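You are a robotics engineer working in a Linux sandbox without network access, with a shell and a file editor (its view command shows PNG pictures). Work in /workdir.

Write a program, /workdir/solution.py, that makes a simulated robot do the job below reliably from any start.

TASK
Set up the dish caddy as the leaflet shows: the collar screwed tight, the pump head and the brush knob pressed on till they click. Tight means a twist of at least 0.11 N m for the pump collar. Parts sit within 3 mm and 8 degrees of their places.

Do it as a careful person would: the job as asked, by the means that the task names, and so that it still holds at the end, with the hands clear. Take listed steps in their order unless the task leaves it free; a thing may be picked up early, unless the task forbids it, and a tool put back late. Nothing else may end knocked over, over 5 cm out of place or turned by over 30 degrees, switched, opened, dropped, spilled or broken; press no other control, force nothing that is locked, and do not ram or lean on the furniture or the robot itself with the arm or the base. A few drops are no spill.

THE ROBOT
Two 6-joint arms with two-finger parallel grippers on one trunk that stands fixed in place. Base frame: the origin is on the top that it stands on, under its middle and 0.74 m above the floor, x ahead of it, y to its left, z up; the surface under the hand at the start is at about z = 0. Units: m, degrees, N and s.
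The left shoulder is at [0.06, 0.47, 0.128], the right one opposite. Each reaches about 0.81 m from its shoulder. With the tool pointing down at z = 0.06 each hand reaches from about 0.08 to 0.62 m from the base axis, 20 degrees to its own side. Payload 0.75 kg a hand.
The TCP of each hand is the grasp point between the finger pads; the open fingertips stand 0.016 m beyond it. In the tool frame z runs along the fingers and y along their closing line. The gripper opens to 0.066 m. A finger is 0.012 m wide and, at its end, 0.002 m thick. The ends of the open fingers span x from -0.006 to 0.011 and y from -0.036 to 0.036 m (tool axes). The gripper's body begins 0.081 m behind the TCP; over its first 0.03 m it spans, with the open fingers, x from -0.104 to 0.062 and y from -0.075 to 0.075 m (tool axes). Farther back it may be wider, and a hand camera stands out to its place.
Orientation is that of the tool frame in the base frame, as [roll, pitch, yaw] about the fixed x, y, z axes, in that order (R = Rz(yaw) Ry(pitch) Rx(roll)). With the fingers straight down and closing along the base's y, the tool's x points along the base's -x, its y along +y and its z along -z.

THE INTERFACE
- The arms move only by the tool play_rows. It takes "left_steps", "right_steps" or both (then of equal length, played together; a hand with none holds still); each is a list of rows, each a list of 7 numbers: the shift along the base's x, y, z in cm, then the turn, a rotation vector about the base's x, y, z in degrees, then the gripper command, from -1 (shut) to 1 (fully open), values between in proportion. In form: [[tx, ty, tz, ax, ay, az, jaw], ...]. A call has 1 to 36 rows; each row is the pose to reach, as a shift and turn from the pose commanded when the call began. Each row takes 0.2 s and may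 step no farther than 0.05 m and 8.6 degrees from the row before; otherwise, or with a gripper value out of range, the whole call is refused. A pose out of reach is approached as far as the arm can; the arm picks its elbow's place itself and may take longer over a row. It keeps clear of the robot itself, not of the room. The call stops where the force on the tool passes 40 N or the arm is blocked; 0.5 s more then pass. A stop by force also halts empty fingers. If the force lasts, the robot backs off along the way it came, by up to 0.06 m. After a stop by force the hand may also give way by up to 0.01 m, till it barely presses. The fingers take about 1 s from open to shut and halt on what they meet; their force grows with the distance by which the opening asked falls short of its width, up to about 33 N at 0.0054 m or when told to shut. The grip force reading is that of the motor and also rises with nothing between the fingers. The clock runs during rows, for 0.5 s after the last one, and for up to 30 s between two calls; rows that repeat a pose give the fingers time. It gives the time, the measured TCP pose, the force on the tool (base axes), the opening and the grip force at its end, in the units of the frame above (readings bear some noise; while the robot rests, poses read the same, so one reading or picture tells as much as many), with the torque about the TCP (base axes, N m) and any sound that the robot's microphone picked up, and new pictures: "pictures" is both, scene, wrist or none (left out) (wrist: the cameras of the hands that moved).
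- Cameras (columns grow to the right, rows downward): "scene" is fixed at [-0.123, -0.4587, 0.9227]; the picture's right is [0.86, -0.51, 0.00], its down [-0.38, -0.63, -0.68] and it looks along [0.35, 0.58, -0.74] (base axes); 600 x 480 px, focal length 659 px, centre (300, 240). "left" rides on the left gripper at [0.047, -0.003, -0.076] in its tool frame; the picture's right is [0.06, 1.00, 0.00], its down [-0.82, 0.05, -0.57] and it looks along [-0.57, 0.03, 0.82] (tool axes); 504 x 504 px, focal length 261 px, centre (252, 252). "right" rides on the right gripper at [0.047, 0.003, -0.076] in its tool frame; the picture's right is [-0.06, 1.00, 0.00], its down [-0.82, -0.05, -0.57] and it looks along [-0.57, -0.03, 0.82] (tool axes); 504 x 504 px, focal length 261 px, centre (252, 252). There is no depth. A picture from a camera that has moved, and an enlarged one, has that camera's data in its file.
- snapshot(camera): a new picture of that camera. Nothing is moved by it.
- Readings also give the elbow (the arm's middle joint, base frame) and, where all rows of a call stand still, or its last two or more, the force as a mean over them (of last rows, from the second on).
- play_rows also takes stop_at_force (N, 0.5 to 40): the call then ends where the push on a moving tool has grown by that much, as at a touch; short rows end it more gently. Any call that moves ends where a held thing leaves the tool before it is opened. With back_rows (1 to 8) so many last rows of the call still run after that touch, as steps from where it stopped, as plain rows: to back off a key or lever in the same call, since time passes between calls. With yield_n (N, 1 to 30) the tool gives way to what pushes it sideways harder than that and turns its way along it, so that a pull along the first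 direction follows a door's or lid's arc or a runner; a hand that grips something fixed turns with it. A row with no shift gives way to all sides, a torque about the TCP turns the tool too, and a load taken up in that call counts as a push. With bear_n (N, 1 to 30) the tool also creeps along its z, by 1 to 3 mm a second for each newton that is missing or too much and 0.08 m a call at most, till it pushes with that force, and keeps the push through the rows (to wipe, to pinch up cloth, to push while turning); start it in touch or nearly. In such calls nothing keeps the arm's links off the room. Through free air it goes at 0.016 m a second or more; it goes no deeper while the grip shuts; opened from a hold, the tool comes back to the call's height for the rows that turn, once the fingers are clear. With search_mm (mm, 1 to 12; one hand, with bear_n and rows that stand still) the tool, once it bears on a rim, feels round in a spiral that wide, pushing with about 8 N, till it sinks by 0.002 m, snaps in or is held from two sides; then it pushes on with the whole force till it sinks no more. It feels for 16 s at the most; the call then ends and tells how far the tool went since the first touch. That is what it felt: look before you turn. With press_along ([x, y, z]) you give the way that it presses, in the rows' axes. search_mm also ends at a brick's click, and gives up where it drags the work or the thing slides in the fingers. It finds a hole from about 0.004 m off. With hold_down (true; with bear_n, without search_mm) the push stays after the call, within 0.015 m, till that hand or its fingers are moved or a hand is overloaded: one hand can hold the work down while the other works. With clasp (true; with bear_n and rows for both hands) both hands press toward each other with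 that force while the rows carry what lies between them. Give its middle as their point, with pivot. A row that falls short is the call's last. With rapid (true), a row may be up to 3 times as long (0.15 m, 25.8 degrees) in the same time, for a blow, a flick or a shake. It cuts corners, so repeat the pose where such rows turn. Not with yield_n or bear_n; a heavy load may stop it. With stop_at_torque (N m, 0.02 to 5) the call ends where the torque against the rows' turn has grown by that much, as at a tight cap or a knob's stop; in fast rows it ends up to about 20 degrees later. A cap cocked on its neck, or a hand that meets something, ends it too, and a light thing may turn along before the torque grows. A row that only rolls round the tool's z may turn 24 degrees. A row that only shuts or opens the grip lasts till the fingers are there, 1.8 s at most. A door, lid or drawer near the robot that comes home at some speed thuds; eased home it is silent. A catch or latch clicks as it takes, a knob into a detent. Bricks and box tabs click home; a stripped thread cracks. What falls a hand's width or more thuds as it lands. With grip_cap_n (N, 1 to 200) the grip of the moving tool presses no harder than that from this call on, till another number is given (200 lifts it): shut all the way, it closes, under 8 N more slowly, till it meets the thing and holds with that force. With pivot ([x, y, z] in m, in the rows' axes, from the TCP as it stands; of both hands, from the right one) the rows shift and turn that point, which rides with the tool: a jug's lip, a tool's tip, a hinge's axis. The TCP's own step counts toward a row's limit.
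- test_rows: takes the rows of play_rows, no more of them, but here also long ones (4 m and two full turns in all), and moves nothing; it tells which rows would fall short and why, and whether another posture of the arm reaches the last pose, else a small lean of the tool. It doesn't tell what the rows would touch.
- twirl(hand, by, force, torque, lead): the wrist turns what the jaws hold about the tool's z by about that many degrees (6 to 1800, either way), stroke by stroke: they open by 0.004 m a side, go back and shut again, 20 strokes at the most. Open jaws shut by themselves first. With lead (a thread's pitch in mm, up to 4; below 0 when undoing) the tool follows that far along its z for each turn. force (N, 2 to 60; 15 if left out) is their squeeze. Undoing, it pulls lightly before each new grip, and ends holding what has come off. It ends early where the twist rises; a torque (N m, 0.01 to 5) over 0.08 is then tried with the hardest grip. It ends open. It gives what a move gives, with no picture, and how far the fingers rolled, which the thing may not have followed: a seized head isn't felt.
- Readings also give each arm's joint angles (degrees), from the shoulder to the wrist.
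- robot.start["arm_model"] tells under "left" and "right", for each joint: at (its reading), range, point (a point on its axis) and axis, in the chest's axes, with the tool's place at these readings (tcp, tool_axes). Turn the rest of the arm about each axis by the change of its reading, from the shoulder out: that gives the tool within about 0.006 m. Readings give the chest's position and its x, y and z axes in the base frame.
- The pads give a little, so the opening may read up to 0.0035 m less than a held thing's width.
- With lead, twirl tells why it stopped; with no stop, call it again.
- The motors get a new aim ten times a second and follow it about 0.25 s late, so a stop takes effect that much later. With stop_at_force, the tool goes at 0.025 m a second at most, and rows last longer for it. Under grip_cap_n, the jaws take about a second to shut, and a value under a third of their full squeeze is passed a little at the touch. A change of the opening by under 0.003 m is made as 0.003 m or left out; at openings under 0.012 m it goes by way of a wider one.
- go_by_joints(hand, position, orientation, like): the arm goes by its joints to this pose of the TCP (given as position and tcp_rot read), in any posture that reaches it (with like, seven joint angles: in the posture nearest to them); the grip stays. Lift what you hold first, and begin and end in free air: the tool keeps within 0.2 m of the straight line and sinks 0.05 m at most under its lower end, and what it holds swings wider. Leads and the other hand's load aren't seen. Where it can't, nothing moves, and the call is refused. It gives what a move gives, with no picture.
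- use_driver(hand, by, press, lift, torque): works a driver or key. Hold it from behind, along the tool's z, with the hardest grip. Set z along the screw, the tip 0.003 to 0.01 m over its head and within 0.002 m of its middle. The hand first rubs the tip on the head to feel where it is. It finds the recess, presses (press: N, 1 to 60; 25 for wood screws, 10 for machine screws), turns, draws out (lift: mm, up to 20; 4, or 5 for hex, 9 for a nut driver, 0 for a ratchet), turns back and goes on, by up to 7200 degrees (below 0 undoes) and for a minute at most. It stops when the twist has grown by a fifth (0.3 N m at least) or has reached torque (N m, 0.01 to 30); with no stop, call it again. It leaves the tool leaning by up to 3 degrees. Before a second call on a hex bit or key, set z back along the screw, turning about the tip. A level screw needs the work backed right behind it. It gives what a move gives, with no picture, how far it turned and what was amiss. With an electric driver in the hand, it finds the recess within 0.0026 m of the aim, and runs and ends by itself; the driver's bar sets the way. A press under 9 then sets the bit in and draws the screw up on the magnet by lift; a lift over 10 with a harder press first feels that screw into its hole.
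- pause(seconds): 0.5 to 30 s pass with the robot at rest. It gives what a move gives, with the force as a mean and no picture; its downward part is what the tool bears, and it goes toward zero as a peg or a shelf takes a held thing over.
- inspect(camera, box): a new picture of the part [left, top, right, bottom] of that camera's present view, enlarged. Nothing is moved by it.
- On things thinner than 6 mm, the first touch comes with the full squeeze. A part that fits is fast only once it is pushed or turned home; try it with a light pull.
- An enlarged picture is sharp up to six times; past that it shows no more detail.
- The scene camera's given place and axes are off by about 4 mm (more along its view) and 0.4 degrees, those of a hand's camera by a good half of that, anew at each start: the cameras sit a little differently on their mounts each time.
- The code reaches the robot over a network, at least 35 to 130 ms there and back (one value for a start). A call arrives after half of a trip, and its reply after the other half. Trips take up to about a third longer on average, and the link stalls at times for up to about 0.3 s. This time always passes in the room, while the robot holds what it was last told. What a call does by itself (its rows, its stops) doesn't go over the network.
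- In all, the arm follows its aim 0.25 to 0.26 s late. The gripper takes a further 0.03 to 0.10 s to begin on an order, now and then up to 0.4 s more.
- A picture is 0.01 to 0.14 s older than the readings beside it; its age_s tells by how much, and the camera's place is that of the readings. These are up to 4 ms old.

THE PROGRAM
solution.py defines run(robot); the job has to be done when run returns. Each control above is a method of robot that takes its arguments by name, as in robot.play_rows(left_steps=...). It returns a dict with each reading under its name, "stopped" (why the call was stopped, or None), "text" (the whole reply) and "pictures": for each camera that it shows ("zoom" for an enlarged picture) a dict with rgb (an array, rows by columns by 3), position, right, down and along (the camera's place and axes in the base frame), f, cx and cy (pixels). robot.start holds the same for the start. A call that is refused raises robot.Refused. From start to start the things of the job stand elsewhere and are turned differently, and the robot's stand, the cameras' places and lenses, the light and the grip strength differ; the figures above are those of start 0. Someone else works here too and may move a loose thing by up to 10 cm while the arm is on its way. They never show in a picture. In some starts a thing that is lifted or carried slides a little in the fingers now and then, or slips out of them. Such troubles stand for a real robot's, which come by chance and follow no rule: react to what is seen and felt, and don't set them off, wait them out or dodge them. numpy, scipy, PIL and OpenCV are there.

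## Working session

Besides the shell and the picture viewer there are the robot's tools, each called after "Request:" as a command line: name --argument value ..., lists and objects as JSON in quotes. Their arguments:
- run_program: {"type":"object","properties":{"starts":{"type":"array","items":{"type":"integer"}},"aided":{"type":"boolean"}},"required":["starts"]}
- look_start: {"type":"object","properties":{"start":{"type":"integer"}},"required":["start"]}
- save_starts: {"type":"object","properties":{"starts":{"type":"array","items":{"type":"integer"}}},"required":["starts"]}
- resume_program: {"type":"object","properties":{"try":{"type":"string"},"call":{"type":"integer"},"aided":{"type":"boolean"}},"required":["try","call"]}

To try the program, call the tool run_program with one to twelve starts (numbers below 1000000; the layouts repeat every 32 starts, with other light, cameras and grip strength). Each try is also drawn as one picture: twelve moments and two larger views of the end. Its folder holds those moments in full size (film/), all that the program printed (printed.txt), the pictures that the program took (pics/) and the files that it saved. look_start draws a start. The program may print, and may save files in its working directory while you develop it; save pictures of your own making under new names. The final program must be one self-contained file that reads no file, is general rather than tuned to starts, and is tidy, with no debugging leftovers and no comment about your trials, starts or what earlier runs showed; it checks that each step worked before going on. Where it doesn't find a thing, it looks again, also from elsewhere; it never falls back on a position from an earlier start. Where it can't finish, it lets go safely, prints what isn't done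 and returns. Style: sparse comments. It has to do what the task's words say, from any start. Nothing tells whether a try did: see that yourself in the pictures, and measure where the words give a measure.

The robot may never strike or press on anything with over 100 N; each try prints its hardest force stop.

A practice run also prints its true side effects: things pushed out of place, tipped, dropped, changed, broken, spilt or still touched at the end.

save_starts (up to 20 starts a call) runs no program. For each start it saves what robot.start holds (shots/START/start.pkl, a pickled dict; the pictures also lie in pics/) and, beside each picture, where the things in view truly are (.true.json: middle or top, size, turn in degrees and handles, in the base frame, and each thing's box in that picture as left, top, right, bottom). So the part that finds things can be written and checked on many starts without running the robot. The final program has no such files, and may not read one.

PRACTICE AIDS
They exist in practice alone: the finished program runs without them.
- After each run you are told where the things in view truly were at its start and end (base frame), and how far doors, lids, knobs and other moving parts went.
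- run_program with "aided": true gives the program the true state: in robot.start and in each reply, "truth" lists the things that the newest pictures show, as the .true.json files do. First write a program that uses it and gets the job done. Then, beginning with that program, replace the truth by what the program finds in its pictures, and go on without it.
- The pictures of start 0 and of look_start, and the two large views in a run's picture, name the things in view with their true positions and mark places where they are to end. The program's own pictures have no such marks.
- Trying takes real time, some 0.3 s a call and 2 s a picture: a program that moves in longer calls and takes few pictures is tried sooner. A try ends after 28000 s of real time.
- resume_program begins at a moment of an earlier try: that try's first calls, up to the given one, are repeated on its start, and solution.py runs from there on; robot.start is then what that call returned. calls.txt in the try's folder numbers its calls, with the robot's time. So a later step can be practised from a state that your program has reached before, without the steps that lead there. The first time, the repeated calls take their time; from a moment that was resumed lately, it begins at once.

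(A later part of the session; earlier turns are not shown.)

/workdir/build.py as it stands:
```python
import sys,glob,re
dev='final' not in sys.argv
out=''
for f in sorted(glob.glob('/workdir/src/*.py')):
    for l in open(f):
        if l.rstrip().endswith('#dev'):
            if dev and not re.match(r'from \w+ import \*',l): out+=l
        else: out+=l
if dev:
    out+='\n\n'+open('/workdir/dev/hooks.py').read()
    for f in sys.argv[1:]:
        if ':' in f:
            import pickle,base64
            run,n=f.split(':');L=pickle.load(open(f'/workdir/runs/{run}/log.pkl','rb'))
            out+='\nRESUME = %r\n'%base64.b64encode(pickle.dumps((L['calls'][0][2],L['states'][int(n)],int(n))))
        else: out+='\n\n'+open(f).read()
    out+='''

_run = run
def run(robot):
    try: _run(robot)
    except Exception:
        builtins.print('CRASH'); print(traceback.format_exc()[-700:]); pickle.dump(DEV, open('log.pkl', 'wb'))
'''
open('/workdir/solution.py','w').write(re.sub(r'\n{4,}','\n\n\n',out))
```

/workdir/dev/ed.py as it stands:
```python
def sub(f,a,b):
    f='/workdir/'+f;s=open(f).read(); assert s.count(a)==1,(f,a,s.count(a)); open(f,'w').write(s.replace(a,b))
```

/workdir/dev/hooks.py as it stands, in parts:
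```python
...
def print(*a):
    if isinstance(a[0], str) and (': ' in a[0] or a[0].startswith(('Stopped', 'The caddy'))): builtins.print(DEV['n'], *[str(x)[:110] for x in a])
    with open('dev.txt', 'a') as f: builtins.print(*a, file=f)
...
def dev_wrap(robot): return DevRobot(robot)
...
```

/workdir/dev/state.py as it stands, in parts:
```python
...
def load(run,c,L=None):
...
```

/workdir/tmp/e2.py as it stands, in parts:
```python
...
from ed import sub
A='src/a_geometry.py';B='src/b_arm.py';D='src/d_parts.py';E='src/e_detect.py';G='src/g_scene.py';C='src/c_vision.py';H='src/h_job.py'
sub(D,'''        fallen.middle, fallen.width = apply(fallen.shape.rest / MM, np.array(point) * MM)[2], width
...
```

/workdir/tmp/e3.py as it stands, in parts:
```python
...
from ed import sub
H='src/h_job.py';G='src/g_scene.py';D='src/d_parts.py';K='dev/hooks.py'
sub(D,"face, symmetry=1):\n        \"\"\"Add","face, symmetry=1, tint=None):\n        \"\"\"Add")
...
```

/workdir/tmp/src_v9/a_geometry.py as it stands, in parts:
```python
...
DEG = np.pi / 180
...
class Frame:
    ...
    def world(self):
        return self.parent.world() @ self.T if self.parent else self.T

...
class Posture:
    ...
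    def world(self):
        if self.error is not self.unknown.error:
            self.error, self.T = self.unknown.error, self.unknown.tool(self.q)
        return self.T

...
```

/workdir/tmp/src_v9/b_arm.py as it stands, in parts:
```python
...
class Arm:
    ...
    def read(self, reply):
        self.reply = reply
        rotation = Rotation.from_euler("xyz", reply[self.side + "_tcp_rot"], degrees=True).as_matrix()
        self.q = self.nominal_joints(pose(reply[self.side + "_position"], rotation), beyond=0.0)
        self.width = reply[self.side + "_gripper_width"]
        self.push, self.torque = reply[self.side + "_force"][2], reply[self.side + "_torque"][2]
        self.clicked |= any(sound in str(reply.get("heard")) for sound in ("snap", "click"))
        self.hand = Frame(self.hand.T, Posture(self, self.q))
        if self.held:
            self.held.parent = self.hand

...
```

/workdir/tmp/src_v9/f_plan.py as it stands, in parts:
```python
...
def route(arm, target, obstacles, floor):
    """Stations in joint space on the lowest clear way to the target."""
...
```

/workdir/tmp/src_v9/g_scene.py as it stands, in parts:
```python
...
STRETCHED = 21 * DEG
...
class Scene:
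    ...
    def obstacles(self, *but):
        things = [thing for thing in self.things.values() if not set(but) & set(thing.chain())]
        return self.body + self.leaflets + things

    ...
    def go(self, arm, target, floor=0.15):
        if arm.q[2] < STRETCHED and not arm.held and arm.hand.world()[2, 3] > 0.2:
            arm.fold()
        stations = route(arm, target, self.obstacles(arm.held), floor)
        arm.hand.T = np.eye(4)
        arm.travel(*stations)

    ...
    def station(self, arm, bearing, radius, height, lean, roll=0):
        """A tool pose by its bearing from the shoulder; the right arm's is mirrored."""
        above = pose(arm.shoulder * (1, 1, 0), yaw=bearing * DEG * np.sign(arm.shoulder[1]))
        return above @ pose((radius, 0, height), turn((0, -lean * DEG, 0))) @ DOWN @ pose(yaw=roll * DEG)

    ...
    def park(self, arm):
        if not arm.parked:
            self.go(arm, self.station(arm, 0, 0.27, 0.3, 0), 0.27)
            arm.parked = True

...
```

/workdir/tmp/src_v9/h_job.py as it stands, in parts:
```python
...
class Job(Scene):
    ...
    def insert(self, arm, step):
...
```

View /workdir/tmp/m.png

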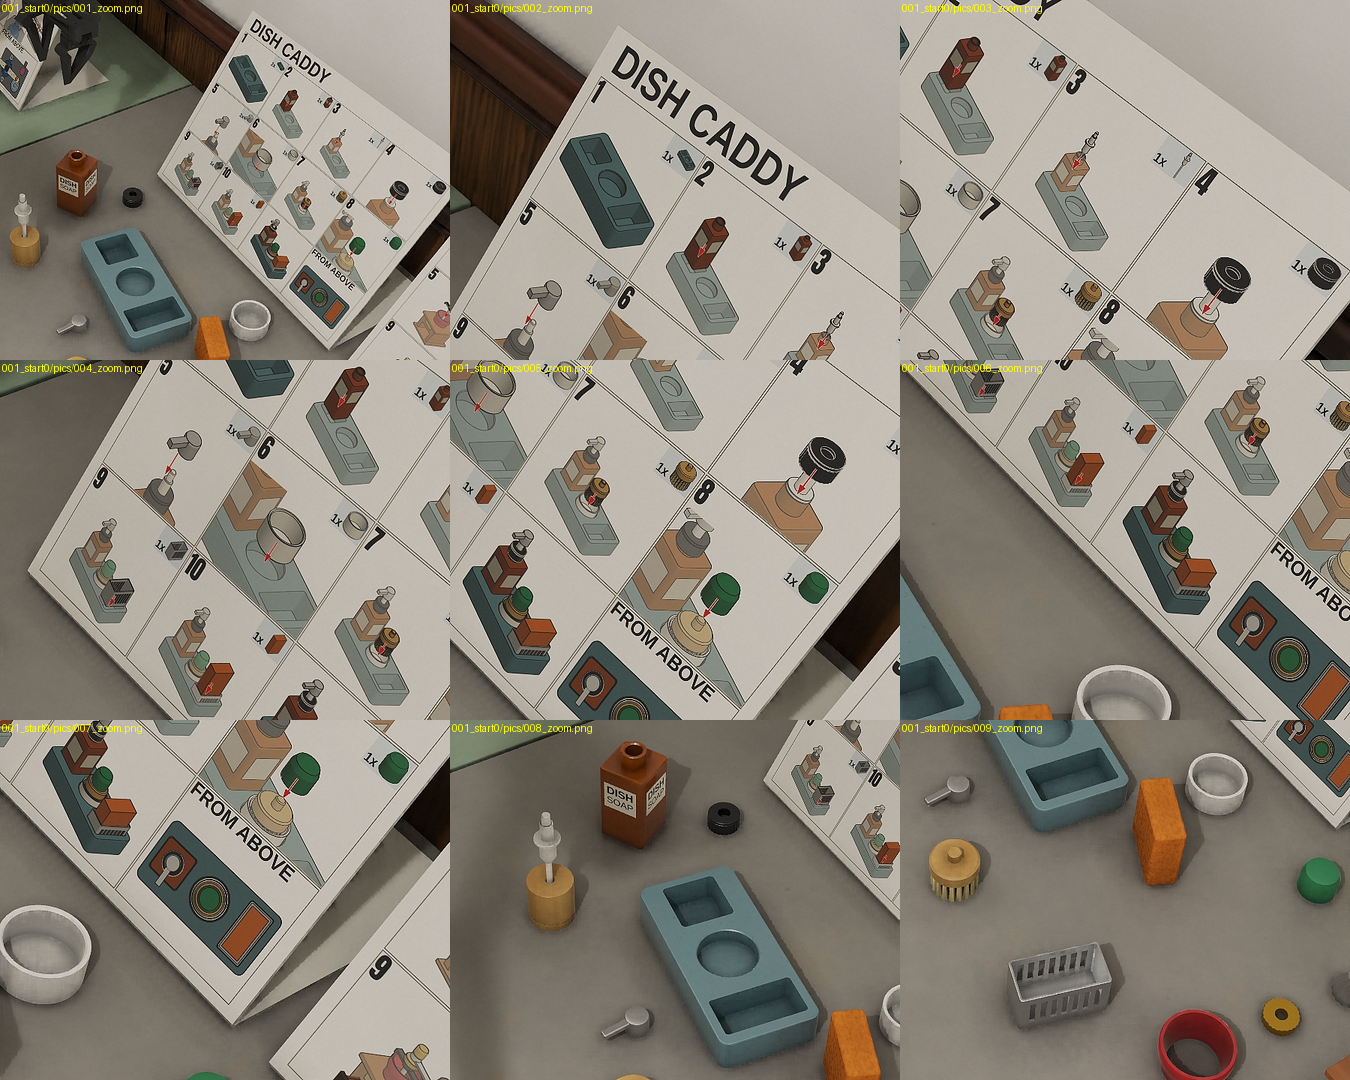

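Request:
run_program --starts '[268,269,270,271,272,273,274,275,276,277]'

```text
start 268: the program ran to its end; ended at 787 s after 403 calls; force stops 0; side effects: none; picture: runs/038_start268/film.png
truly, at the start (base frame, m): stoneware caddy middle [0.339, 0.142, 0.017], turned 8.0 degrees; amber soap bottle middle [0.374, 0.302, 0.052], turned 114.0 degrees; soap pump middle [0.235, 0.376, 0.068], turned -100.0 degrees; drip cup middle [0.38, 0.411, 0.013], turned 60.0 degrees; pot brush middle [0.139, 0.194, 0.023], turned -112.0 degrees; sponge basket middle [0.316, 0.021, 0.023], turned 177.0 degrees; dry orange sponge middle [0.365, -0.078, 0.036], turned 108.0 degrees; pump collar middle [0.289, 0.25, 0.008], turned 105.0 degrees; pump head middle [0.139, 0.327, 0.009], turned -95.0 degrees; brush knob middle [0.172, -0.052, 0.014], turned 145.0 degrees; burr ring middle [0.355, -0.415, 0.012], turned -90.0 degrees; mill case middle [0.315, -0.29, 0.037], turned -90.0 degrees; coffee mill leaflet middle [0.564, -0.29, 0.133], turned -90.0 degrees; wooden pump holder middle [0.235, 0.376, 0.023], turned -100.0 degrees; coarse strainer middle [0.25, 0.67, 0.019], turned -90.0 degrees; burr shaft middle [0.365, -0.18, 0.052], turned -90.0 degrees
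truly, at the end (base frame, m): stoneware caddy middle [0.34, 0.141, 0.017], turned 8.0 degrees; amber soap bottle middle [0.277, 0.131, 0.058], turned 98.0 degrees; soap pump middle [0.278, 0.131, 0.079], turned -120.0 degrees; drip cup middle [0.344, 0.141, 0.033], turned 16.0 degrees; pot brush middle [0.344, 0.141, 0.046], turned -65.0 degrees; sponge basket middle [0.408, 0.15, 0.029], turned -172.0 degrees; dry orange sponge middle [0.407, 0.149, 0.045], turned -172.0 degrees; pump collar middle [0.277, 0.131, 0.106], turned 101.0 degrees; pump head middle [0.279, 0.119, 0.138], turned 9.0 degrees; brush knob middle [0.344, 0.141, 0.073], turned 103.0 degrees; burr ring middle [0.355, -0.415, 0.012], turned -90.0 degrees; shaft bridge middle [0.275, -0.42, 0.008], turned -90.0 degrees; wooden pump holder middle [0.236, 0.376, 0.023], turned -100.0 degrees; mill case middle [0.315, -0.29, 0.037], turned -90.0 degrees; coarse strainer middle [0.25, 0.67, 0.019], turned -90.0 degrees; coffee mill leaflet middle [0.564, -0.29, 0.133], turned -90.0 degrees
The caddy is set up.

start 269: the program ran to its end; ended at 800 s after 435 calls; force stops 0; side effects: none; picture: runs/038_start269/film.png
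truly, at the start (base frame, m): stoneware caddy middle [0.301, 0.098, 0.017], turned 83.0 degrees; amber soap bottle middle [0.027, 0.302, 0.052], turned -110.0 degrees; soap pump middle [0.226, 0.325, 0.068], turned -71.0 degrees; drip cup middle [0.32, 0.28, 0.013], turned -19.0 degrees; pot brush middle [0.058, 0.119, 0.023], turned -112.0 degrees; sponge basket middle [0.1, -0.047, 0.023], turned -8.0 degrees; dry orange sponge middle [0.4, 0.208, 0.036], turned 164.0 degrees; pump collar middle [0.178, 0.181, 0.008], turned -126.0 degrees; pump head middle [0.219, 0.26, 0.009], turned -79.0 degrees; brush knob middle [0.282, -0.049, 0.014], turned -165.0 degrees; burr ring middle [0.355, -0.415, 0.012], turned -90.0 degrees; shaft bridge middle [0.275, -0.42, 0.008], turned -90.0 degrees; mill case middle [0.315, -0.29, 0.037], turned -90.0 degrees; mill crank middle [0.205, -0.427, 0.019], turned -90.0 degrees; coffee mill leaflet middle [0.564, -0.29, 0.133], turned -90.0 degrees; wooden pump holder middle [0.226, 0.325, 0.023], turned -71.0 degrees
truly, at the end (base frame, m): stoneware caddy middle [0.301, 0.097, 0.017], turned 83.0 degrees; amber soap bottle middle [0.293, 0.033, 0.058], turned -7.0 degrees; soap pump middle [0.294, 0.033, 0.079], turned -78.0 degrees; drip cup middle [0.303, 0.101, 0.033], turned 65.0 degrees; pot brush middle [0.302, 0.101, 0.046], turned -58.0 degrees; sponge basket middle [0.31, 0.164, 0.029], turned 83.0 degrees; dry orange sponge middle [0.31, 0.165, 0.045], turned 83.0 degrees; pump collar middle [0.293, 0.033, 0.106], turned -125.0 degrees; pump head middle [0.306, 0.032, 0.138], turned 83.0 degrees; brush knob middle [0.302, 0.101, 0.073], turned -156.0 degrees; burr ring middle [0.355, -0.415, 0.012], turned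 -90.0 degrees; shaft bridge middle [0.275, -0.42, 0.008], turned -90.0 degrees; mill crank middle [0.205, -0.427, 0.019], turned -90.0 degrees; mill case middle [0.315, -0.29, 0.037], turned -90.0 degrees; wooden pump holder middle [0.227, 0.325, 0.023], turned -71.0 degrees; coarse strainer middle [0.25, 0.67, 0.019], turned -90.0 degrees
The caddy is set up.

start 270: the program ran to its end; ended at 702 s after 381 calls; force stops 0; side effects: none; picture: runs/038_start270/film.png
truly, at the start (base frame, m): stoneware caddy middle [0.23, 0.156, 0.017], turned -3.0 degrees; amber soap bottle middle [0.307, 0.055, 0.052], turned 9.0 degrees; soap pump middle [0.399, 0.315, 0.068], turned -83.0 degrees; drip cup middle [0.045, 0.174, 0.013], turned 77.0 degrees; pot brush middle [0.108, -0.096, 0.023], turned 178.0 degrees; sponge basket middle [0.126, 0.035, 0.023], turned 34.0 degrees; dry orange sponge middle [0.268, -0.064, 0.036], turned 64.0 degrees; pump collar middle [0.309, 0.432, 0.008], turned -96.0 degrees; pump head middle [0.158, 0.329, 0.009], turned -41.0 degrees; brush knob middle [0.33, 0.351, 0.014], turned 53.0 degrees; burr ring middle [0.355, -0.415, 0.012], turned -90.0 degrees; shaft bridge middle [0.275, -0.42, 0.008], turned -90.0 degrees; mill case middle [0.315, -0.29, 0.037], turned -90.0 degrees; coffee mill leaflet middle [0.564, -0.29, 0.133], turned -90.0 degrees; mill crank middle [0.205, -0.427, 0.019], turned -90.0 degrees; wooden pump holder middle [0.399, 0.315, 0.023], turned -83.0 degrees
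truly, at the end (base frame, m): stoneware caddy middle [0.23, 0.155, 0.017], turned -3.0 degrees; amber soap bottle middle [0.166, 0.159, 0.058], turned -3.0 degrees; soap pump middle [0.166, 0.159, 0.079], turned -107.0 degrees; drip cup middle [0.234, 0.155, 0.033], turned -139.0 degrees; pot brush middle [0.233, 0.155, 0.046], turned 129.0 degrees; sponge basket middle [0.299, 0.151, 0.029], turned -3.0 degrees; dry orange sponge middle [0.299, 0.152, 0.045], turned -3.0 degrees; pump collar middle [0.166, 0.159, 0.106], turned -177.0 degrees; pump head middle [0.166, 0.146, 0.138], turned -2.0 degrees; brush knob middle [0.233, 0.155, 0.073], turned 48.0 degrees; burr ring middle [0.355, -0.415, 0.012], turned -90.0 degrees; shaft bridge middle [0.275, -0.42, 0.008], turned -90.0 degrees; mill crank middle [0.205, -0.427, 0.019], turned -90.0 degrees; mill case middle [0.315, -0.29, 0.037], turned -90.0 degrees; wooden pump holder middle [0.399, 0.315, 0.023], turned -83.0 degrees; coarse strainer middle [0.25, 0.67, 0.019], turned -90.0 degrees
The caddy is set up.

start 271: the program ran to its end; ended at 775 s after 415 calls; force stops 0; side effects: none; picture: runs/038_start271/film.png
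truly, at the start (base frame, m): stoneware caddy middle [0.293, 0.225, 0.017], turned -88.0 degrees; amber soap bottle middle [0.341, 0.378, 0.052], turned -142.0 degrees; soap pump middle [0.262, 0.401, 0.068], turned -93.0 degrees; drip cup middle [0.04, 0.112, 0.013], turned 101.0 degrees; pot brush middle [0.27, 0.003, 0.023], turned 141.0 degrees; sponge basket middle [0.411, 0.14, 0.023], turned -85.0 degrees; dry orange sponge middle [0.177, 0.149, 0.036], turned 75.0 degrees; pump collar middle [0.15, 0.373, 0.008], turned -6.0 degrees; pump head middle [0.25, 0.078, 0.009], turned 27.0 degrees; brush knob middle [0.396, -0.02, 0.014], turned -43.0 degrees; bean hopper middle [0.215, -0.115, 0.017], turned -90.0 degrees; knurled grind nut middle [0.3, -0.12, 0.005], turned -90.0 degrees; burr shaft middle [0.365, -0.13, 0.052], turned -90.0 degrees; mill case middle [0.315, -0.24, 0.037], turned -90.0 degrees; wooden pump holder middle [0.262, 0.401, 0.023], turned -93.0 degrees; dish caddy leaflet middle [0.564, 0.21, 0.133], turned -90.0 degrees
truly, at the end (base frame, m): stoneware caddy middle [0.294, 0.225, 0.017], turned -88.0 degrees; amber soap bottle middle [0.292, 0.288, 0.058], turned -178.0 degrees; soap pump middle [0.292, 0.289, 0.079], turned -110.0 degrees; drip cup middle [0.294, 0.221, 0.033], turned 39.0 degrees; pot brush middle [0.293, 0.221, 0.046], turned 45.0 degrees; sponge basket middle [0.296, 0.156, 0.029], turned 92.0 degrees; dry orange sponge middle [0.296, 0.157, 0.045], turned 91.0 degrees; pump collar middle [0.292, 0.288, 0.106], turned -1.0 degrees; pump head middle [0.28, 0.288, 0.138], turned -88.0 degrees; brush knob middle [0.293, 0.221, 0.073], turned -174.0 degrees; wooden pump holder middle [0.262, 0.402, 0.023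], turned -93.0 degrees; burr ring middle [0.355, -0.365, 0.012], turned -90.0 degrees; shaft bridge middle [0.275, -0.37, 0.008], turned -90.0 degrees; mill crank middle [0.205, -0.377, 0.019], turned -90.0 degrees; mill case middle [0.315, -0.24, 0.037], turned -90.0 degrees; coffee mill leaflet middle [0.564, -0.24, 0.133], turned -90.0 degrees
collar: the arm falls short
The caddy is set up.

start 272: the program ran to its end; ended at 716 s after 385 calls; force stops 0; side effects: none; picture: runs/038_start272/film.png
truly, at the start (base frame, m): stoneware caddy middle [0.299, 0.169, 0.017], turned -85.0 degrees; amber soap bottle middle [0.406, 0.184, 0.052], turned -30.0 degrees; soap pump middle [0.258, 0.371, 0.068], turned -126.0 degrees; drip cup middle [0.111, 0.139, 0.013], turned -120.0 degrees; pot brush middle [0.095, 0.277, 0.023], turned 113.0 degrees; sponge basket middle [0.278, 0.03, 0.023], turned -88.0 degrees; dry orange sponge middle [0.337, -0.041, 0.036], turned -89.0 degrees; pump collar middle [0.403, 0.388, 0.008], turned -11.0 degrees; pump head middle [0.406, 0.317, 0.009], turned 119.0 degrees; brush knob middle [0.136, -0.026, 0.014], turned -66.0 degrees; burr ring middle [0.355, -0.415, 0.012], turned -90.0 degrees; shaft bridge middle [0.275, -0.42, 0.008], turned -90.0 degrees; mill case middle [0.315, -0.29, 0.037], turned -90.0 degrees; mill crank middle [0.205, -0.427, 0.019], turned -90.0 degrees; coffee mill leaflet middle [0.564, -0.29, 0.133], turned -90.0 degrees; wooden pump holder middle [0.258, 0.371, 0.023], turned -126.0 degrees
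truly, at the end (base frame, m): stoneware caddy middle [0.299, 0.169, 0.017], turned -85.0 degrees; amber soap bottle middle [0.294, 0.232, 0.058], turned 5.0 degrees; soap pump middle [0.294, 0.232, 0.079], turned -133.0 degrees; drip cup middle [0.3, 0.164, 0.033], turned -97.0 degrees; pot brush middle [0.301, 0.163, 0.046], turned 150.0 degrees; sponge basket middle [0.305, 0.1, 0.029], turned -85.0 degrees; dry orange sponge middle [0.305, 0.101, 0.045], turned -85.0 degrees; pump collar middle [0.294, 0.232, 0.106], turned -85.0 degrees; pump head middle [0.282, 0.231, 0.138], turned -84.0 degrees; brush knob middle [0.301, 0.163, 0.073], turned -172.0 degrees; burr ring middle [0.355, -0.415, 0.012], turned -90.0 degrees; wooden pump holder middle [0.257, 0.371, 0.023], turned -126.0 degrees; shaft bridge middle [0.275, -0.42, 0.008], turned -90.0 degrees; mill crank middle [0.205, -0.427, 0.019], turned -90.0 degrees; mill case middle [0.315, -0.29, 0.037], turned -90.0 degrees; coarse strainer middle [0.25, 0.67, 0.019], turned -90.0 degrees
The caddy is set up.

start 273: the program ran to its end; ended at 843 s after 430 calls; force stops 0; side effects: none; picture: runs/038_start273/film.png
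truly, at the start (base frame, m): stoneware caddy middle [0.364, 0.206, 0.017], turned -89.0 degrees; amber soap bottle middle [0.456, 0.217, 0.052], turned -93.0 degrees; soap pump middle [0.437, 0.387, 0.068], turned -81.0 degrees; drip cup middle [0.202, -0.012, 0.013], turned -18.0 degrees; pot brush middle [0.236, 0.267, 0.023], turned -87.0 degrees; sponge basket middle [0.416, -0.035, 0.023], turned -61.0 degrees; dry orange sponge middle [0.369, -0.111, 0.036], turned -107.0 degrees; pump collar middle [0.38, 0.035, 0.008], turned 170.0 degrees; pump head middle [0.234, 0.174, 0.009], turned -129.0 degrees; brush knob middle [0.158, 0.161, 0.014], turned -117.0 degrees; bean hopper middle [0.265, -0.165, 0.017], turned -90.0 degrees; knurled grind nut middle [0.35, -0.17, 0.005], turned -90.0 degrees; burr shaft middle [0.415, -0.18, 0.052], turned -90.0 degrees; wooden pump holder middle [0.437, 0.387, 0.023], turned -81.0 degrees; mill case middle [0.365, -0.29, 0.037], turned -90.0 degrees; coarse strainer middle [0.3, 0.67, 0.019], turned -90.0 degrees
truly, at the end (base frame, m): stoneware caddy middle [0.364, 0.205, 0.017], turned -90.0 degrees; amber soap bottle middle [0.364, 0.269, 0.058], turned 0.0 degrees; soap pump middle [0.364, 0.269, 0.079], turned -99.0 degrees; drip cup middle [0.365, 0.201, 0.033], turned -145.0 degrees; pot brush middle [0.364, 0.201, 0.046], turned -97.0 degrees; sponge basket middle [0.365, 0.137, 0.029], turned 90.0 degrees; dry orange sponge middle [0.365, 0.136, 0.045], turned 90.0 degrees; pump collar middle [0.364, 0.269, 0.106], turned -175.0 degrees; pump head middle [0.352, 0.269, 0.139], turned -89.0 degrees; brush knob middle [0.364, 0.201, 0.073], turned -102.0 degrees; mill crank middle [0.255, -0.427, 0.019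], turned -90.0 degrees; shaft bridge middle [0.325, -0.42, 0.008], turned -90.0 degrees; burr ring middle [0.405, -0.415, 0.012], turned -90.0 degrees; wooden pump holder middle [0.437, 0.387, 0.023], turned -81.0 degrees; mill case middle [0.365, -0.29, 0.037], turned -90.0 degrees; grounds drawer middle [0.245, -0.292, 0.018], turned 0.0 degrees
The caddy is set up.

start 274: the program ran to its end; ended at 13 s after 4 calls; force stops 0; side effects: none; picture: runs/038_start274/film.png
truly, at the start (base frame, m): stoneware caddy middle [0.404, 0.138, 0.017], turned -111.0 degrees; amber soap bottle middle [0.346, 0.434, 0.052], turned -36.0 degrees; soap pump middle [0.335, 0.331, 0.068], turned -115.0 degrees; drip cup middle [0.256, 0.451, 0.013], turned 108.0 degrees; pot brush middle [0.299, -0.016, 0.023], turned 117.0 degrees; sponge basket middle [0.148, 0.028, 0.023], turned 176.0 degrees; dry orange sponge middle [0.427, -0.015, 0.036], turned 73.0 degrees; pump collar middle [0.106, 0.223, 0.008], turned -112.0 degrees; pump head middle [0.234, 0.17, 0.009], turned -65.0 degrees; brush knob middle [0.274, 0.101, 0.014], turned -30.0 degrees; bean hopper middle [0.265, -0.115, 0.017], turned -90.0 degrees; knurled grind nut middle [0.35, -0.12, 0.005], turned -90.0 degrees; burr shaft middle [0.415, -0.13, 0.052], turned -90.0 degrees; mill case middle [0.365, -0.24, 0.037], turned -90.0 degrees; grounds drawer middle [0.245, -0.242, 0.018], turned 0.0 degrees; wooden pump holder middle [0.335, 0.331, 0.023], turned -115.0 degrees
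truly, at the end (base frame, m): stoneware caddy middle [0.404, 0.138, 0.017], turned -111.0 degrees; amber soap bottle middle [0.346, 0.434, 0.052], turned -36.0 degrees; soap pump middle [0.335, 0.331, 0.068], turned -115.0 degrees; drip cup middle [0.256, 0.451, 0.013], turned 108.0 degrees; pot brush middle [0.299, -0.016, 0.023], turned 117.0 degrees; sponge basket middle [0.148, 0.028, 0.023], turned 176.0 degrees; dry orange sponge middle [0.427, -0.015, 0.036], turned 73.0 degrees; pump collar middle [0.106, 0.223, 0.008], turned -112.0 degrees; pump head middle [0.234, 0.17, 0.009], turned -65.0 degrees; brush knob middle [0.274, 0.101, 0.014], turned -30.0 degrees; coffee mill leaflet middle [0.614, -0.24, 0.133], turned -90.0 degrees; mill case middle [0.365, -0.24, 0.037], turned -90.0 degrees; burr shaft middle [0.415, -0.13, 0.052], turned -90.0 degrees; wooden pump holder middle [0.335, 0.331, 0.023], turned -115.0 degrees; knurled grind nut middle [0.35, -0.12, 0.005], turned -90.0 degrees; bean hopper middle [0.265, -0.115, 0.017], turned -90.0 degrees
looking round: stopped in row 34 (right hand): the arm was blocked; the commanded pose is now the measured one
Stopped: the arm falls short
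Not done: bottle, pump, collar, head, cup, brush, knob, basket, sponge

start 275: the program ran to its end; ended at 681 s after 378 calls; force stops 0; side effects: none; picture: runs/038_start275/film.png
truly, at the start (base frame, m): stoneware caddy middle [0.363, 0.219, 0.017], turned -80.0 degrees; amber soap bottle middle [0.236, 0.298, 0.052], turned 135.0 degrees; soap pump middle [0.2, 0.379, 0.068], turned -128.0 degrees; drip cup middle [0.14, 0.053, 0.013], turned 36.0 degrees; pot brush middle [0.254, 0.05, 0.023], turned 51.0 degrees; sponge basket middle [0.357, 0.054, 0.023], turned -66.0 degrees; dry orange sponge middle [0.472, 0.152, 0.036], turned 160.0 degrees; pump collar middle [0.394, 0.433, 0.008], turned 122.0 degrees; pump head middle [0.271, 0.411, 0.009], turned 161.0 degrees; brush knob middle [0.432, 0.051, 0.014], turned -2.0 degrees; burr ring middle [0.405, -0.365, 0.012], turned -90.0 degrees; shaft bridge middle [0.325, -0.37, 0.008], turned -90.0 degrees; mill case middle [0.365, -0.24, 0.037], turned -90.0 degrees; coffee mill leaflet middle [0.614, -0.24, 0.133], turned -90.0 degrees; grounds drawer middle [0.245, -0.242, 0.018], turned 0.0 degrees; wooden pump holder middle [0.2, 0.379, 0.023], turned -128.0 degrees
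truly, at the end (base frame, m): stoneware caddy middle [0.364, 0.218, 0.017], turned -80.0 degrees; amber soap bottle middle [0.354, 0.281, 0.058], turned 99.0 degrees; soap pump middle [0.354, 0.281, 0.079], turned -132.0 degrees; drip cup middle [0.365, 0.214, 0.033], turned 37.0 degrees; pot brush middle [0.365, 0.214, 0.046], turned 51.0 degrees; sponge basket middle [0.376, 0.151, 0.029], turned -80.0 degrees; dry orange sponge middle [0.376, 0.151, 0.045], turned 100.0 degrees; pump collar middle [0.354, 0.281, 0.106], turned 87.0 degrees; pump head middle [0.341, 0.279, 0.138], turned -80.0 degrees; brush knob middle [0.365, 0.214, 0.073], turned 143.0 degrees; mill crank middle [0.255, -0.377, 0.019], turned -90.0 degrees; shaft bridge middle [0.325, -0.37, 0.008], turned -90.0 degrees; burr ring middle [0.405, -0.365, 0.012], turned -90.0 degrees; wooden pump holder middle [0.2, 0.379, 0.023], turned -128.0 degrees; mill case middle [0.365, -0.24, 0.037], turned -90.0 degrees; grounds drawer middle [0.245, -0.242, 0.018], turned 0.0 degrees
The caddy is set up.

start 276: the program ran to its end; ended at 717 s after 379 calls; force stops 0; side effects: none; picture: runs/038_start276/film.png
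truly, at the start (base frame, m): stoneware caddy middle [0.305, 0.16, 0.017], turned -90.0 degrees; amber soap bottle middle [0.206, 0.277, 0.052], turned -92.0 degrees; soap pump middle [0.354, 0.378, 0.068], turned -79.0 degrees; drip cup middle [0.324, 0.471, 0.013], turned 88.0 degrees; pot brush middle [0.353, -0.012, 0.023], turned 23.0 degrees; sponge basket middle [0.097, 0.021, 0.023], turned 10.0 degrees; dry orange sponge middle [0.229, -0.015, 0.036], turned -19.0 degrees; pump collar middle [0.172, 0.377, 0.008], turned -96.0 degrees; pump head middle [0.416, 0.13, 0.009], turned -137.0 degrees; brush knob middle [0.166, 0.189, 0.014], turned 42.0 degrees; wooden pump holder middle [0.354, 0.378, 0.023], turned -79.0 degrees; bean hopper middle [0.215, -0.165, 0.017], turned -90.0 degrees; knurled grind nut middle [0.3, -0.17, 0.005], turned -90.0 degrees; burr shaft middle [0.365, -0.18, 0.052], turned -90.0 degrees; dish caddy leaflet middle [0.564, 0.16, 0.133], turned -90.0 degrees; mill case middle [0.315, -0.29, 0.037], turned -90.0 degrees
truly, at the end (base frame, m): stoneware caddy middle [0.306, 0.159, 0.017], turned -90.0 degrees; amber soap bottle middle [0.307, 0.223, 0.058], turned -90.0 degrees; soap pump middle [0.307, 0.223, 0.079], turned -100.0 degrees; drip cup middle [0.305, 0.155, 0.033], turned 30.0 degrees; pot brush middle [0.306, 0.154, 0.046], turned 109.0 degrees; sponge basket middle [0.306, 0.091, 0.029], turned 91.0 degrees; dry orange sponge middle [0.306, 0.091, 0.045], turned 90.0 degrees; pump collar middle [0.307, 0.223, 0.106], turned -164.0 degrees; pump head middle [0.295, 0.223, 0.138], turned -90.0 degrees; brush knob middle [0.306, 0.154, 0.073], turned 61.0 degrees; wooden pump holder middle [0.354, 0.378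, 0.023], turned -79.0 degrees; burr ring middle [0.355, -0.415, 0.012], turned -90.0 degrees; shaft bridge middle [0.275, -0.42, 0.008], turned -90.0 degrees; mill case middle [0.315, -0.29, 0.037], turned -90.0 degrees; coarse strainer middle [0.25, 0.67, 0.019], turned -90.0 degrees; coffee mill leaflet middle [0.564, -0.29, 0.133], turned -90.0 degrees
The caddy is set up.

start 277: the program ran to its end; ended at 708 s after 385 calls; force stops 0; side effects: none; picture: runs/038_start277/film.png
truly, at the start (base frame, m): stoneware caddy middle [0.347, 0.145, 0.017], turned 151.0 degrees; amber soap bottle middle [0.409, 0.332, 0.052], turned -14.0 degrees; soap pump middle [0.204, 0.324, 0.068], turned -82.0 degrees; drip cup middle [0.268, 0.003, 0.013], turned -2.0 degrees; pot brush middle [0.159, -0.081, 0.023], turned -18.0 degrees; sponge basket middle [0.142, 0.224, 0.023], turned -179.0 degrees; dry orange sponge middle [0.38, 0.001, 0.036], turned 88.0 degrees; pump collar middle [0.288, 0.276, 0.008], turned 106.0 degrees; pump head middle [0.327, 0.347, 0.009], turned -89.0 degrees; brush knob middle [0.193, 0.134, 0.014], turned 145.0 degrees; burr ring middle [0.355, -0.415, 0.012], turned -90.0 degrees; shaft bridge middle [0.275, -0.42, 0.008], turned -90.0 degrees; mill case middle [0.315, -0.29, 0.037], turned -90.0 degrees; mill crank middle [0.205, -0.427, 0.019], turned -90.0 degrees; coffee mill leaflet middle [0.564, -0.29, 0.133], turned -90.0 degrees; wooden pump holder middle [0.204, 0.324, 0.023], turned -82.0 degrees
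truly, at the end (base frame, m): stoneware caddy middle [0.348, 0.144, 0.017], turned 151.0 degrees; amber soap bottle middle [0.404, 0.112, 0.058], turned -29.0 degrees; soap pump middle [0.404, 0.112, 0.079], turned -74.0 degrees; drip cup middle [0.345, 0.145, 0.033], turned 173.0 degrees; pot brush middle [0.344, 0.146, 0.046], turned 59.0 degrees; sponge basket middle [0.287, 0.177, 0.029], turned 151.0 degrees; dry orange sponge middle [0.287, 0.178, 0.045], turned -29.0 degrees; pump collar middle [0.404, 0.112, 0.106], turned 96.0 degrees; pump head middle [0.41, 0.123, 0.138], turned 152.0 degrees; brush knob middle [0.344, 0.146, 0.073], turned -175.0 degrees; burr ring middle [0.355, -0.415, 0.012], turned -90.0 degrees; shaft bridge middle [0.275, -0.42, 0.008], turned -90.0 degrees; mill crank middle [0.205, -0.427, 0.019], turned -90.0 degrees; mill case middle [0.315, -0.29, 0.037], turned -90.0 degrees; wooden pump holder middle [0.204, 0.325, 0.023], turned -82.0 degrees; coarse strainer middle [0.25, 0.67, 0.019], turned -90.0 degrees
The caddy is set up.
```

```bash
cd /workdir; cut -c1-420 runs/038_start274/calls.txt; python3 - <<'EOF'
import pickle,numpy as np
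for n in range(32):
    s=pickle.load(open(f'/workdir/shots/{n}/start.pkl','rb'))
    print(n,'R',s['right_joint angles'],s['right_position'],'L',s['left_joint angles'])
EOF
```

```text
1 7.9 s play_rows
2 8.7 s play_rows
3 12.2 s play_rows
4 13.0 s play_rows
0 R [0.0, -3.8, 0.0, 99.1, -0.1, 85.4, 0.1] [0.396, -0.4699, 0.2044] L [12.1, -11.3, 0.0, 96.2, -0.1, 95.5, 12.0]
1 R [0.1, -3.9, 0.0, 99.1, 0.0, 85.5, 0.0] [0.3957, -0.4697, 0.2046] L [5.2, -4.0, 0.0, 83.5, -0.1, 101.1, 5.1]
2 R [63.5, 38.2, 0.0, 33.8, 0.0, 108.9, 63.4] [0.2897, -0.0096, 0.2196] L [36.6, -7.2, 0.0, 76.8, 0.0, 110.8, 36.5]
3 R [0.0, -3.9, 0.0, 99.1, -0.1, 85.4, -0.2] [0.3957, -0.4701, 0.2046] L [7.6, -20.3, 0.0, 91.5, -0.1, 109.2, 7.4]
4 R [0.0, -3.9, 0.0, 99.1, 0.1, 85.4, 0.1] [0.3958, -0.4694, 0.2044] L [19.6, -22.3, 0.0, 104.8, -0.1, 98.0, 19.5]
5 R [0.1, -3.9, 0.0, 99.0, 0.0, 85.4, 0.1] [0.3962, -0.4696, 0.2045] L [11.8, -7.3, 0.0, 90.4, -0.1, 97.4, 11.7]
6 R [64.1, 48.0, 0.0, 15.3, 0.1, 117.5, 64.0] [0.2901, 0.005, 0.2202] L [36.7, -7.8, 0.0, 80.8, -0.1, 107.6, 36.6]
7 R [0.0, -3.8, 0.0, 99.0, 0.0, 85.4, -0.2] [0.3959, -0.47, 0.2044] L [28.4, -14.4, 0.0, 87.1, 0.0, 107.7, 28.3]
8 R [-0.1, -3.9, 0.0, 99.1, -0.1, 85.4, -0.2] [0.3955, -0.471, 0.2047] L [14.2, -13.5, 0.0, 92.0, 0.0, 102.0, 14.1]
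9 R [0.1, -3.9, 0.0, 99.0, 0.0, 85.4, -0.2] [0.3962, -0.4696, 0.205] L [11.0, -15.3, 0.0, 91.6, -0.1, 104.2, 10.9]
10 R [63.7, 40.5, 0.0, 29.7, 0.1, 110.7, 63.6] [0.2899, -0.0045, 0.2193] L [15.3, -8.9, 0.0, 88.3, 0.1, 101.3, 15.2]
11 R [0.0, -3.9, 0.0, 99.0, -0.1, 85.4, -0.3] [0.3961, -0.4702, 0.2053] L [9.5, -10.0, 0.0, 82.6, 0.2, 107.8, 9.4]
12 R [64.0, 44.1, 0.0, 22.8, 0.0, 113.9, 63.9] [0.2902, 0.0015, 0.2196] L [25.2, -13.1, 0.0, 95.2, -0.1, 98.3, 25.1]
13 R [0.0, -4.0, 0.0, 99.0, 0.2, 85.4, 0.0] [0.396, -0.4693, 0.2052] L [10.2, -20.5, 0.0, 91.3, -0.1, 109.6, 10.2]
14 R [64.2, 47.9, 0.0, 15.6, 0.1, 117.3, 64.1] [0.2899, 0.0055, 0.2194] L [11.7, -8.9, 0.0, 87.5, -0.1, 101.9, 11.6]
15 R [0.1, -3.9, 0.0, 99.1, 0.1, 85.4, -0.2] [0.3958, -0.4692, 0.2047] L [0.1, -20.8, 0.0, 106.7, -0.1, 94.6, -0.2]
16 R [64.1, 46.7, 0.0, 18.0, 0.1, 116.2, 64.0] [0.2902, 0.0041, 0.2195] L [25.4, -15.8, 0.0, 97.3, -0.1, 99.0, 25.3]
17 R [64.0, 45.6, 0.0, 20.1, 0.0, 115.1, 63.9] [0.2903, 0.0037, 0.2195] L [14.3, -18.3, 0.0, 100.4, -0.1, 98.5, 14.2]
18 R [0.1, -3.9, 0.0, 99.0, -0.1, 85.4, -0.2] [0.3959, -0.4698, 0.2047] L [11.7, 1.1, 0.0, 89.7, -0.1, 89.7, 11.6]
19 R [0.1, -3.9, 0.0, 99.0, -0.1, 85.4, 0.1] [0.396, -0.4701, 0.2048] L [2.1, -17.9, 0.0, 90.7, 0.0, 107.6, 2.2]
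20 R [55.9, 42.5, 0.0, 25.9, 0.0, 112.5, 55.8] [0.3526, -0.0371, 0.2199] L [19.5, -8.8, 0.0, 90.7, -0.1, 98.6, 19.4]
21 R [0.0, -3.9, 0.0, 99.1, 0.0, 85.4, -0.3] [0.396, -0.4698, 0.2045] L [27.8, -17.5, 0.0, 99.0, 0.1, 98.8, 27.7]
22 R [0.1, -3.8, 0.0, 99.1, -0.1, 85.4, -0.1] [0.3957, -0.47, 0.2041] L [28.4, -12.6, 0.0, 85.4, 0.0, 107.6, 28.4]
23 R [0.0, -3.9, 0.0, 99.0, 0.1, 85.5, 0.1] [0.396, -0.4695, 0.2051] L [-2.7, -17.7, 0.0, 97.8, -0.1, 100.4, -2.6]
24 R [0.1, -3.8, 0.0, 99.1, 0.1, 85.4, -0.2] [0.396, -0.4693, 0.2041] L [24.6, -23.9, 0.0, 99.9, 0.2, 104.3, 24.6]
25 R [0.0, -3.9, 0.0, 99.0, 0.0, 85.4, -0.4] [0.3961, -0.4698, 0.2051] L [18.4, -12.4, 0.0, 88.0, -0.1, 105.0, 18.4]
26 R [0.0, -3.9, 0.0, 99.1, 0.1, 85.4, 0.0] [0.3957, -0.4692, 0.2043] L [13.0, -17.6, 0.0, 101.7, 0.1, 96.5, 13.0]
27 R [0.0, -3.9, 0.0, 99.1, -0.1, 85.4, -0.2] [0.3959, -0.4706, 0.2041] L [8.4, -19.7, 0.0, 92.3, 0.0, 107.8, 8.3]
28 R [0.1, -3.9, 0.0, 99.1, -0.1, 85.4, -0.2] [0.396, -0.4701, 0.2044] L [11.8, -14.5, 0.0, 81.3, -0.1, 113.8, 11.8]
29 R [0.0, -4.0, 0.0, 99.0, 0.0, 85.4, 0.0] [0.3959, -0.4699, 0.2053] L [-3.0, -18.6, 0.0, 100.3, -0.1, 98.7, -2.9]
30 R [0.0, -3.9, 0.0, 99.0, 0.0, 85.4, -0.2] [0.3959, -0.47, 0.2046] L [8.0, -21.8, 0.0, 102.1, -0.1, 100.0, 7.9]
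31 R [0.1, -3.8, 0.0, 99.1, 0.0, 85.5, 0.2] [0.3958, -0.4693, 0.2044] L [16.1, -16.9, 0.0, 99.4, -0.1, 98.0, 16.1]
```

View /workdir/runs/038_start274/film.png

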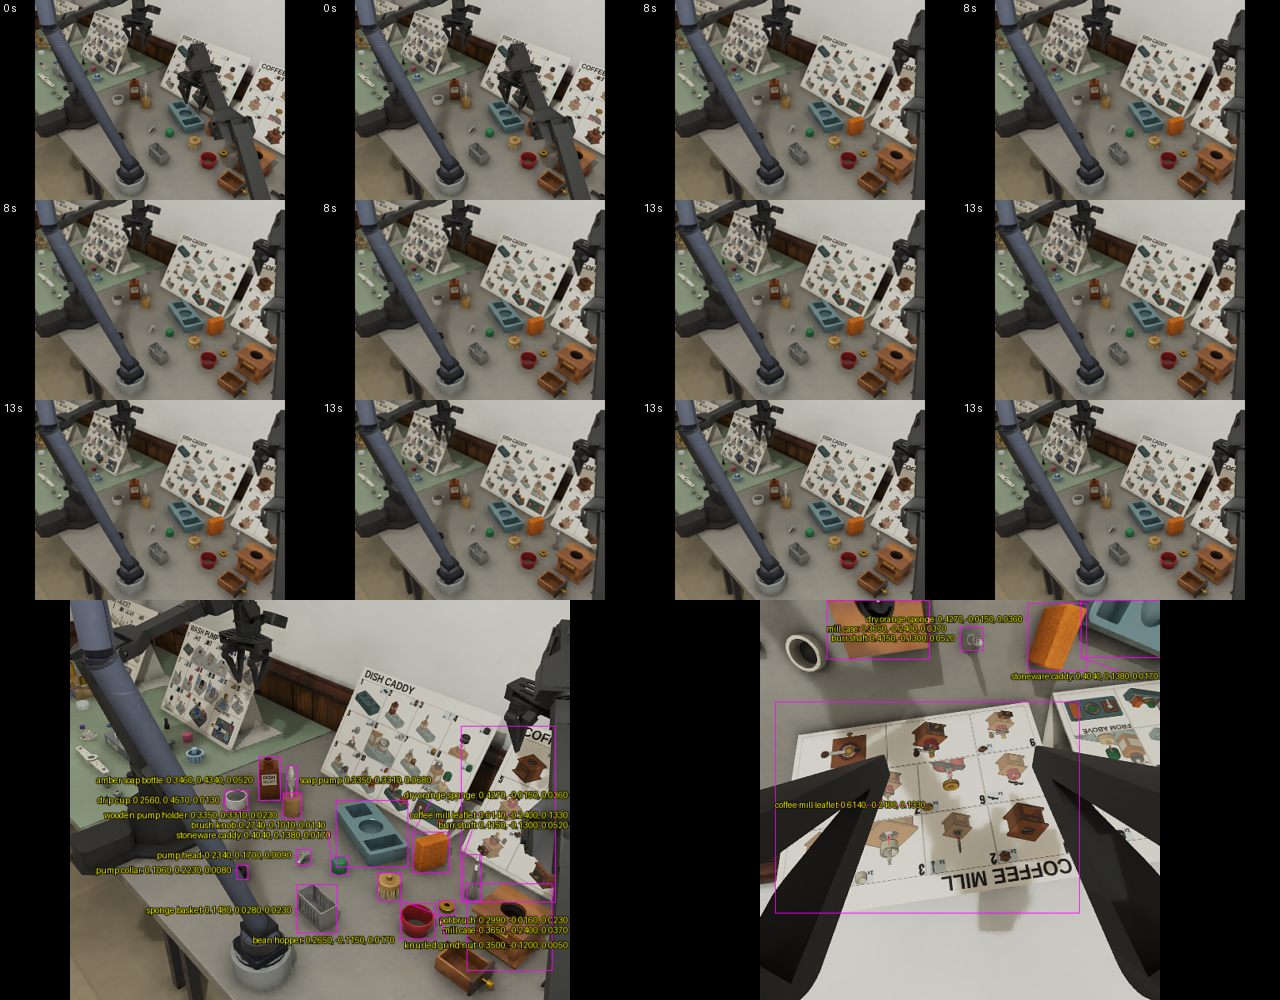

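```bash
cd /workdir && cat > dev/park1.py <<'EOF'
def run(robot):
    robot = dev_wrap(robot); job = Job(robot); arm = job.right
    P = builtins.print
    P('start', robot.start['right_joint angles'], arm.q / DEG, robot.start['right_position'])
    target = job.station(arm, 0, 0.27, 0.3, 0)
    P('stations', [np.round(s / DEG) for s in route(arm, target, job.obstacles(), 0.27)])
    try: job.park(arm)
    except Trouble as t: P('trouble', t)
    P('now', arm.reply['right_joint angles'], arm.q / DEG, arm.reply['right_position'], arm.reply['right_force'])
    P({k: v for k, v in arm.reply.items() if 'reach' in k})
EOF
python3 build.py dev/park1.py && python3 -c "import solution" && echo ok
```

```text
ok
```

Request:
run_program --starts '[274]'

```text
start 274: the program ran to its end; ended at 8 s after 1 calls; force stops 0; side effects: none; picture: runs/039_start274/film.png
truly, at the start (base frame, m): stoneware caddy middle [0.404, 0.138, 0.017], turned -111.0 degrees; amber soap bottle middle [0.346, 0.434, 0.052], turned -36.0 degrees; soap pump middle [0.335, 0.331, 0.068], turned -115.0 degrees; drip cup middle [0.256, 0.451, 0.013], turned 108.0 degrees; pot brush middle [0.299, -0.016, 0.023], turned 117.0 degrees; sponge basket middle [0.148, 0.028, 0.023], turned 176.0 degrees; dry orange sponge middle [0.427, -0.015, 0.036], turned 73.0 degrees; pump collar middle [0.106, 0.223, 0.008], turned -112.0 degrees; pump head middle [0.234, 0.17, 0.009], turned -65.0 degrees; brush knob middle [0.274, 0.101, 0.014], turned -30.0 degrees; bean hopper middle [0.265, -0.115, 0.017], turned -90.0 degrees; knurled grind nut middle [0.35, -0.12, 0.005], turned -90.0 degrees; burr shaft middle [0.415, -0.13, 0.052], turned -90.0 degrees; mill case middle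 [0.365, -0.24, 0.037], turned -90.0 degrees; grounds drawer middle [0.245, -0.242, 0.018], turned 0.0 degrees; wooden pump holder middle [0.335, 0.331, 0.023], turned -115.0 degrees
truly, at the end (base frame, m): stoneware caddy middle [0.404, 0.138, 0.017], turned -111.0 degrees; amber soap bottle middle [0.346, 0.434, 0.052], turned -36.0 degrees; soap pump middle [0.335, 0.331, 0.068], turned -115.0 degrees; drip cup middle [0.256, 0.451, 0.013], turned 108.0 degrees; pot brush middle [0.299, -0.016, 0.023], turned 117.0 degrees; sponge basket middle [0.148, 0.028, 0.023], turned 176.0 degrees; dry orange sponge middle [0.427, -0.015, 0.036], turned 73.0 degrees; pump collar middle [0.106, 0.223, 0.008], turned -112.0 degrees; pump head middle [0.234, 0.17, 0.009], turned -65.0 degrees; brush knob middle [0.274, 0.101, 0.014], turned -30.0 degrees; coffee mill leaflet middle [0.614, -0.24, 0.133], turned -90.0 degrees; mill case middle [0.365, -0.24, 0.037], turned -90.0 degrees; burr shaft middle [0.415, -0.13, 0.052], turned -90.0 degrees; wooden pump holder middle [0.335, 0.331, 0.023], turned -115.0 degrees; knurled grind nut middle [0.35, -0.12, 0.005], turned -90.0 degrees; bean hopper middle [0.265, -0.115, 0.017], turned -90.0 degrees
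start [64.3, 53.1, 0.0, 9.5, 0.1, 120.3, 64.1] [ 64.3  52.1  11.3   0.  119.5  64.1] [0.2909, 0.0094, 0.1991]
stations [array([ 64.,  33.,  31.,   0., 105.,  64.]), array([  0., -16.,  93.,   0., 103.,   0.]), array([  0., -16.,  93.,   0., 103.,   0.])]
trouble stopped in row 34 (right hand): the arm was blocked; the commanded pose is now the measured one
now [37.7, 42.3, 0.0, 1.0, 0.7, 127.1, 38.2] [ 37.6  32.   21.9   0.6 116.6  38. ] [0.4429, -0.1722, 0.3306] [-9.1, -7.0, -9.7]
{}
```

```bash
cd /workdir && cat > tmp/e1.py <<'EOF'
import sys; sys.path.insert(0,'dev')
from ed import sub
sub('src/g_scene.py','''        if arm.q[2] < STRETCHED and not arm.held and arm.hand.world()[2, 3] > 0.2:
''','''        if arm.elbow < STRETCHED and not arm.held and arm.hand.world()[2, 3] > 0.14:
''')
sub('src/b_arm.py','''        self.width = reply[self.side + "_gripper_width"]
''','''        self.width, self.elbow = reply[self.side + "_gripper_width"], reply[self.side + "_joint angles"][3] * DEG
''')
EOF
python3 tmp/e1.py && python3 build.py dev/park1.py && python3 -c "import solution" && echo ok && python3 - <<'EOF'
import pickle,glob,numpy as np
lo=[]
for f in sorted(glob.glob('/workdir/runs/03[056]_*/log.pkl')):
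    L=pickle.load(open(f,'rb'))
    for side in ('left','right'):
        e=np.array([(c[2][side+'_joint angles'][3],c[2][side+'_position'][2]) for c in L['calls'][2:]])
        k=e[:,0].argmin(); lo.append((e[k,0],e[k,1],side,f.split('/')[-2]))
print(sorted(lo)[:8])
EOF
```

```text
ok
[(np.float64(13.8), np.float64(0.1805), 'left', '035_start204'), (np.float64(27.7), np.float64(0.0812), 'left', '036_start231'), (np.float64(28.8), np.float64(0.0901), 'left', '036_start225'), (np.float64(30.1), np.float64(0.0858), 'left', '030_start167'), (np.float64(30.4), np.float64(0.0924), 'left', '035_start193'), (np.float64(31.0), np.float64(0.1073), 'left', '035_start196'), (np.float64(33.1), np.float64(0.0876), 'left', '036_start223'), (np.float64(35.0), np.float64(0.1513), 'left', '030_start173')]
```

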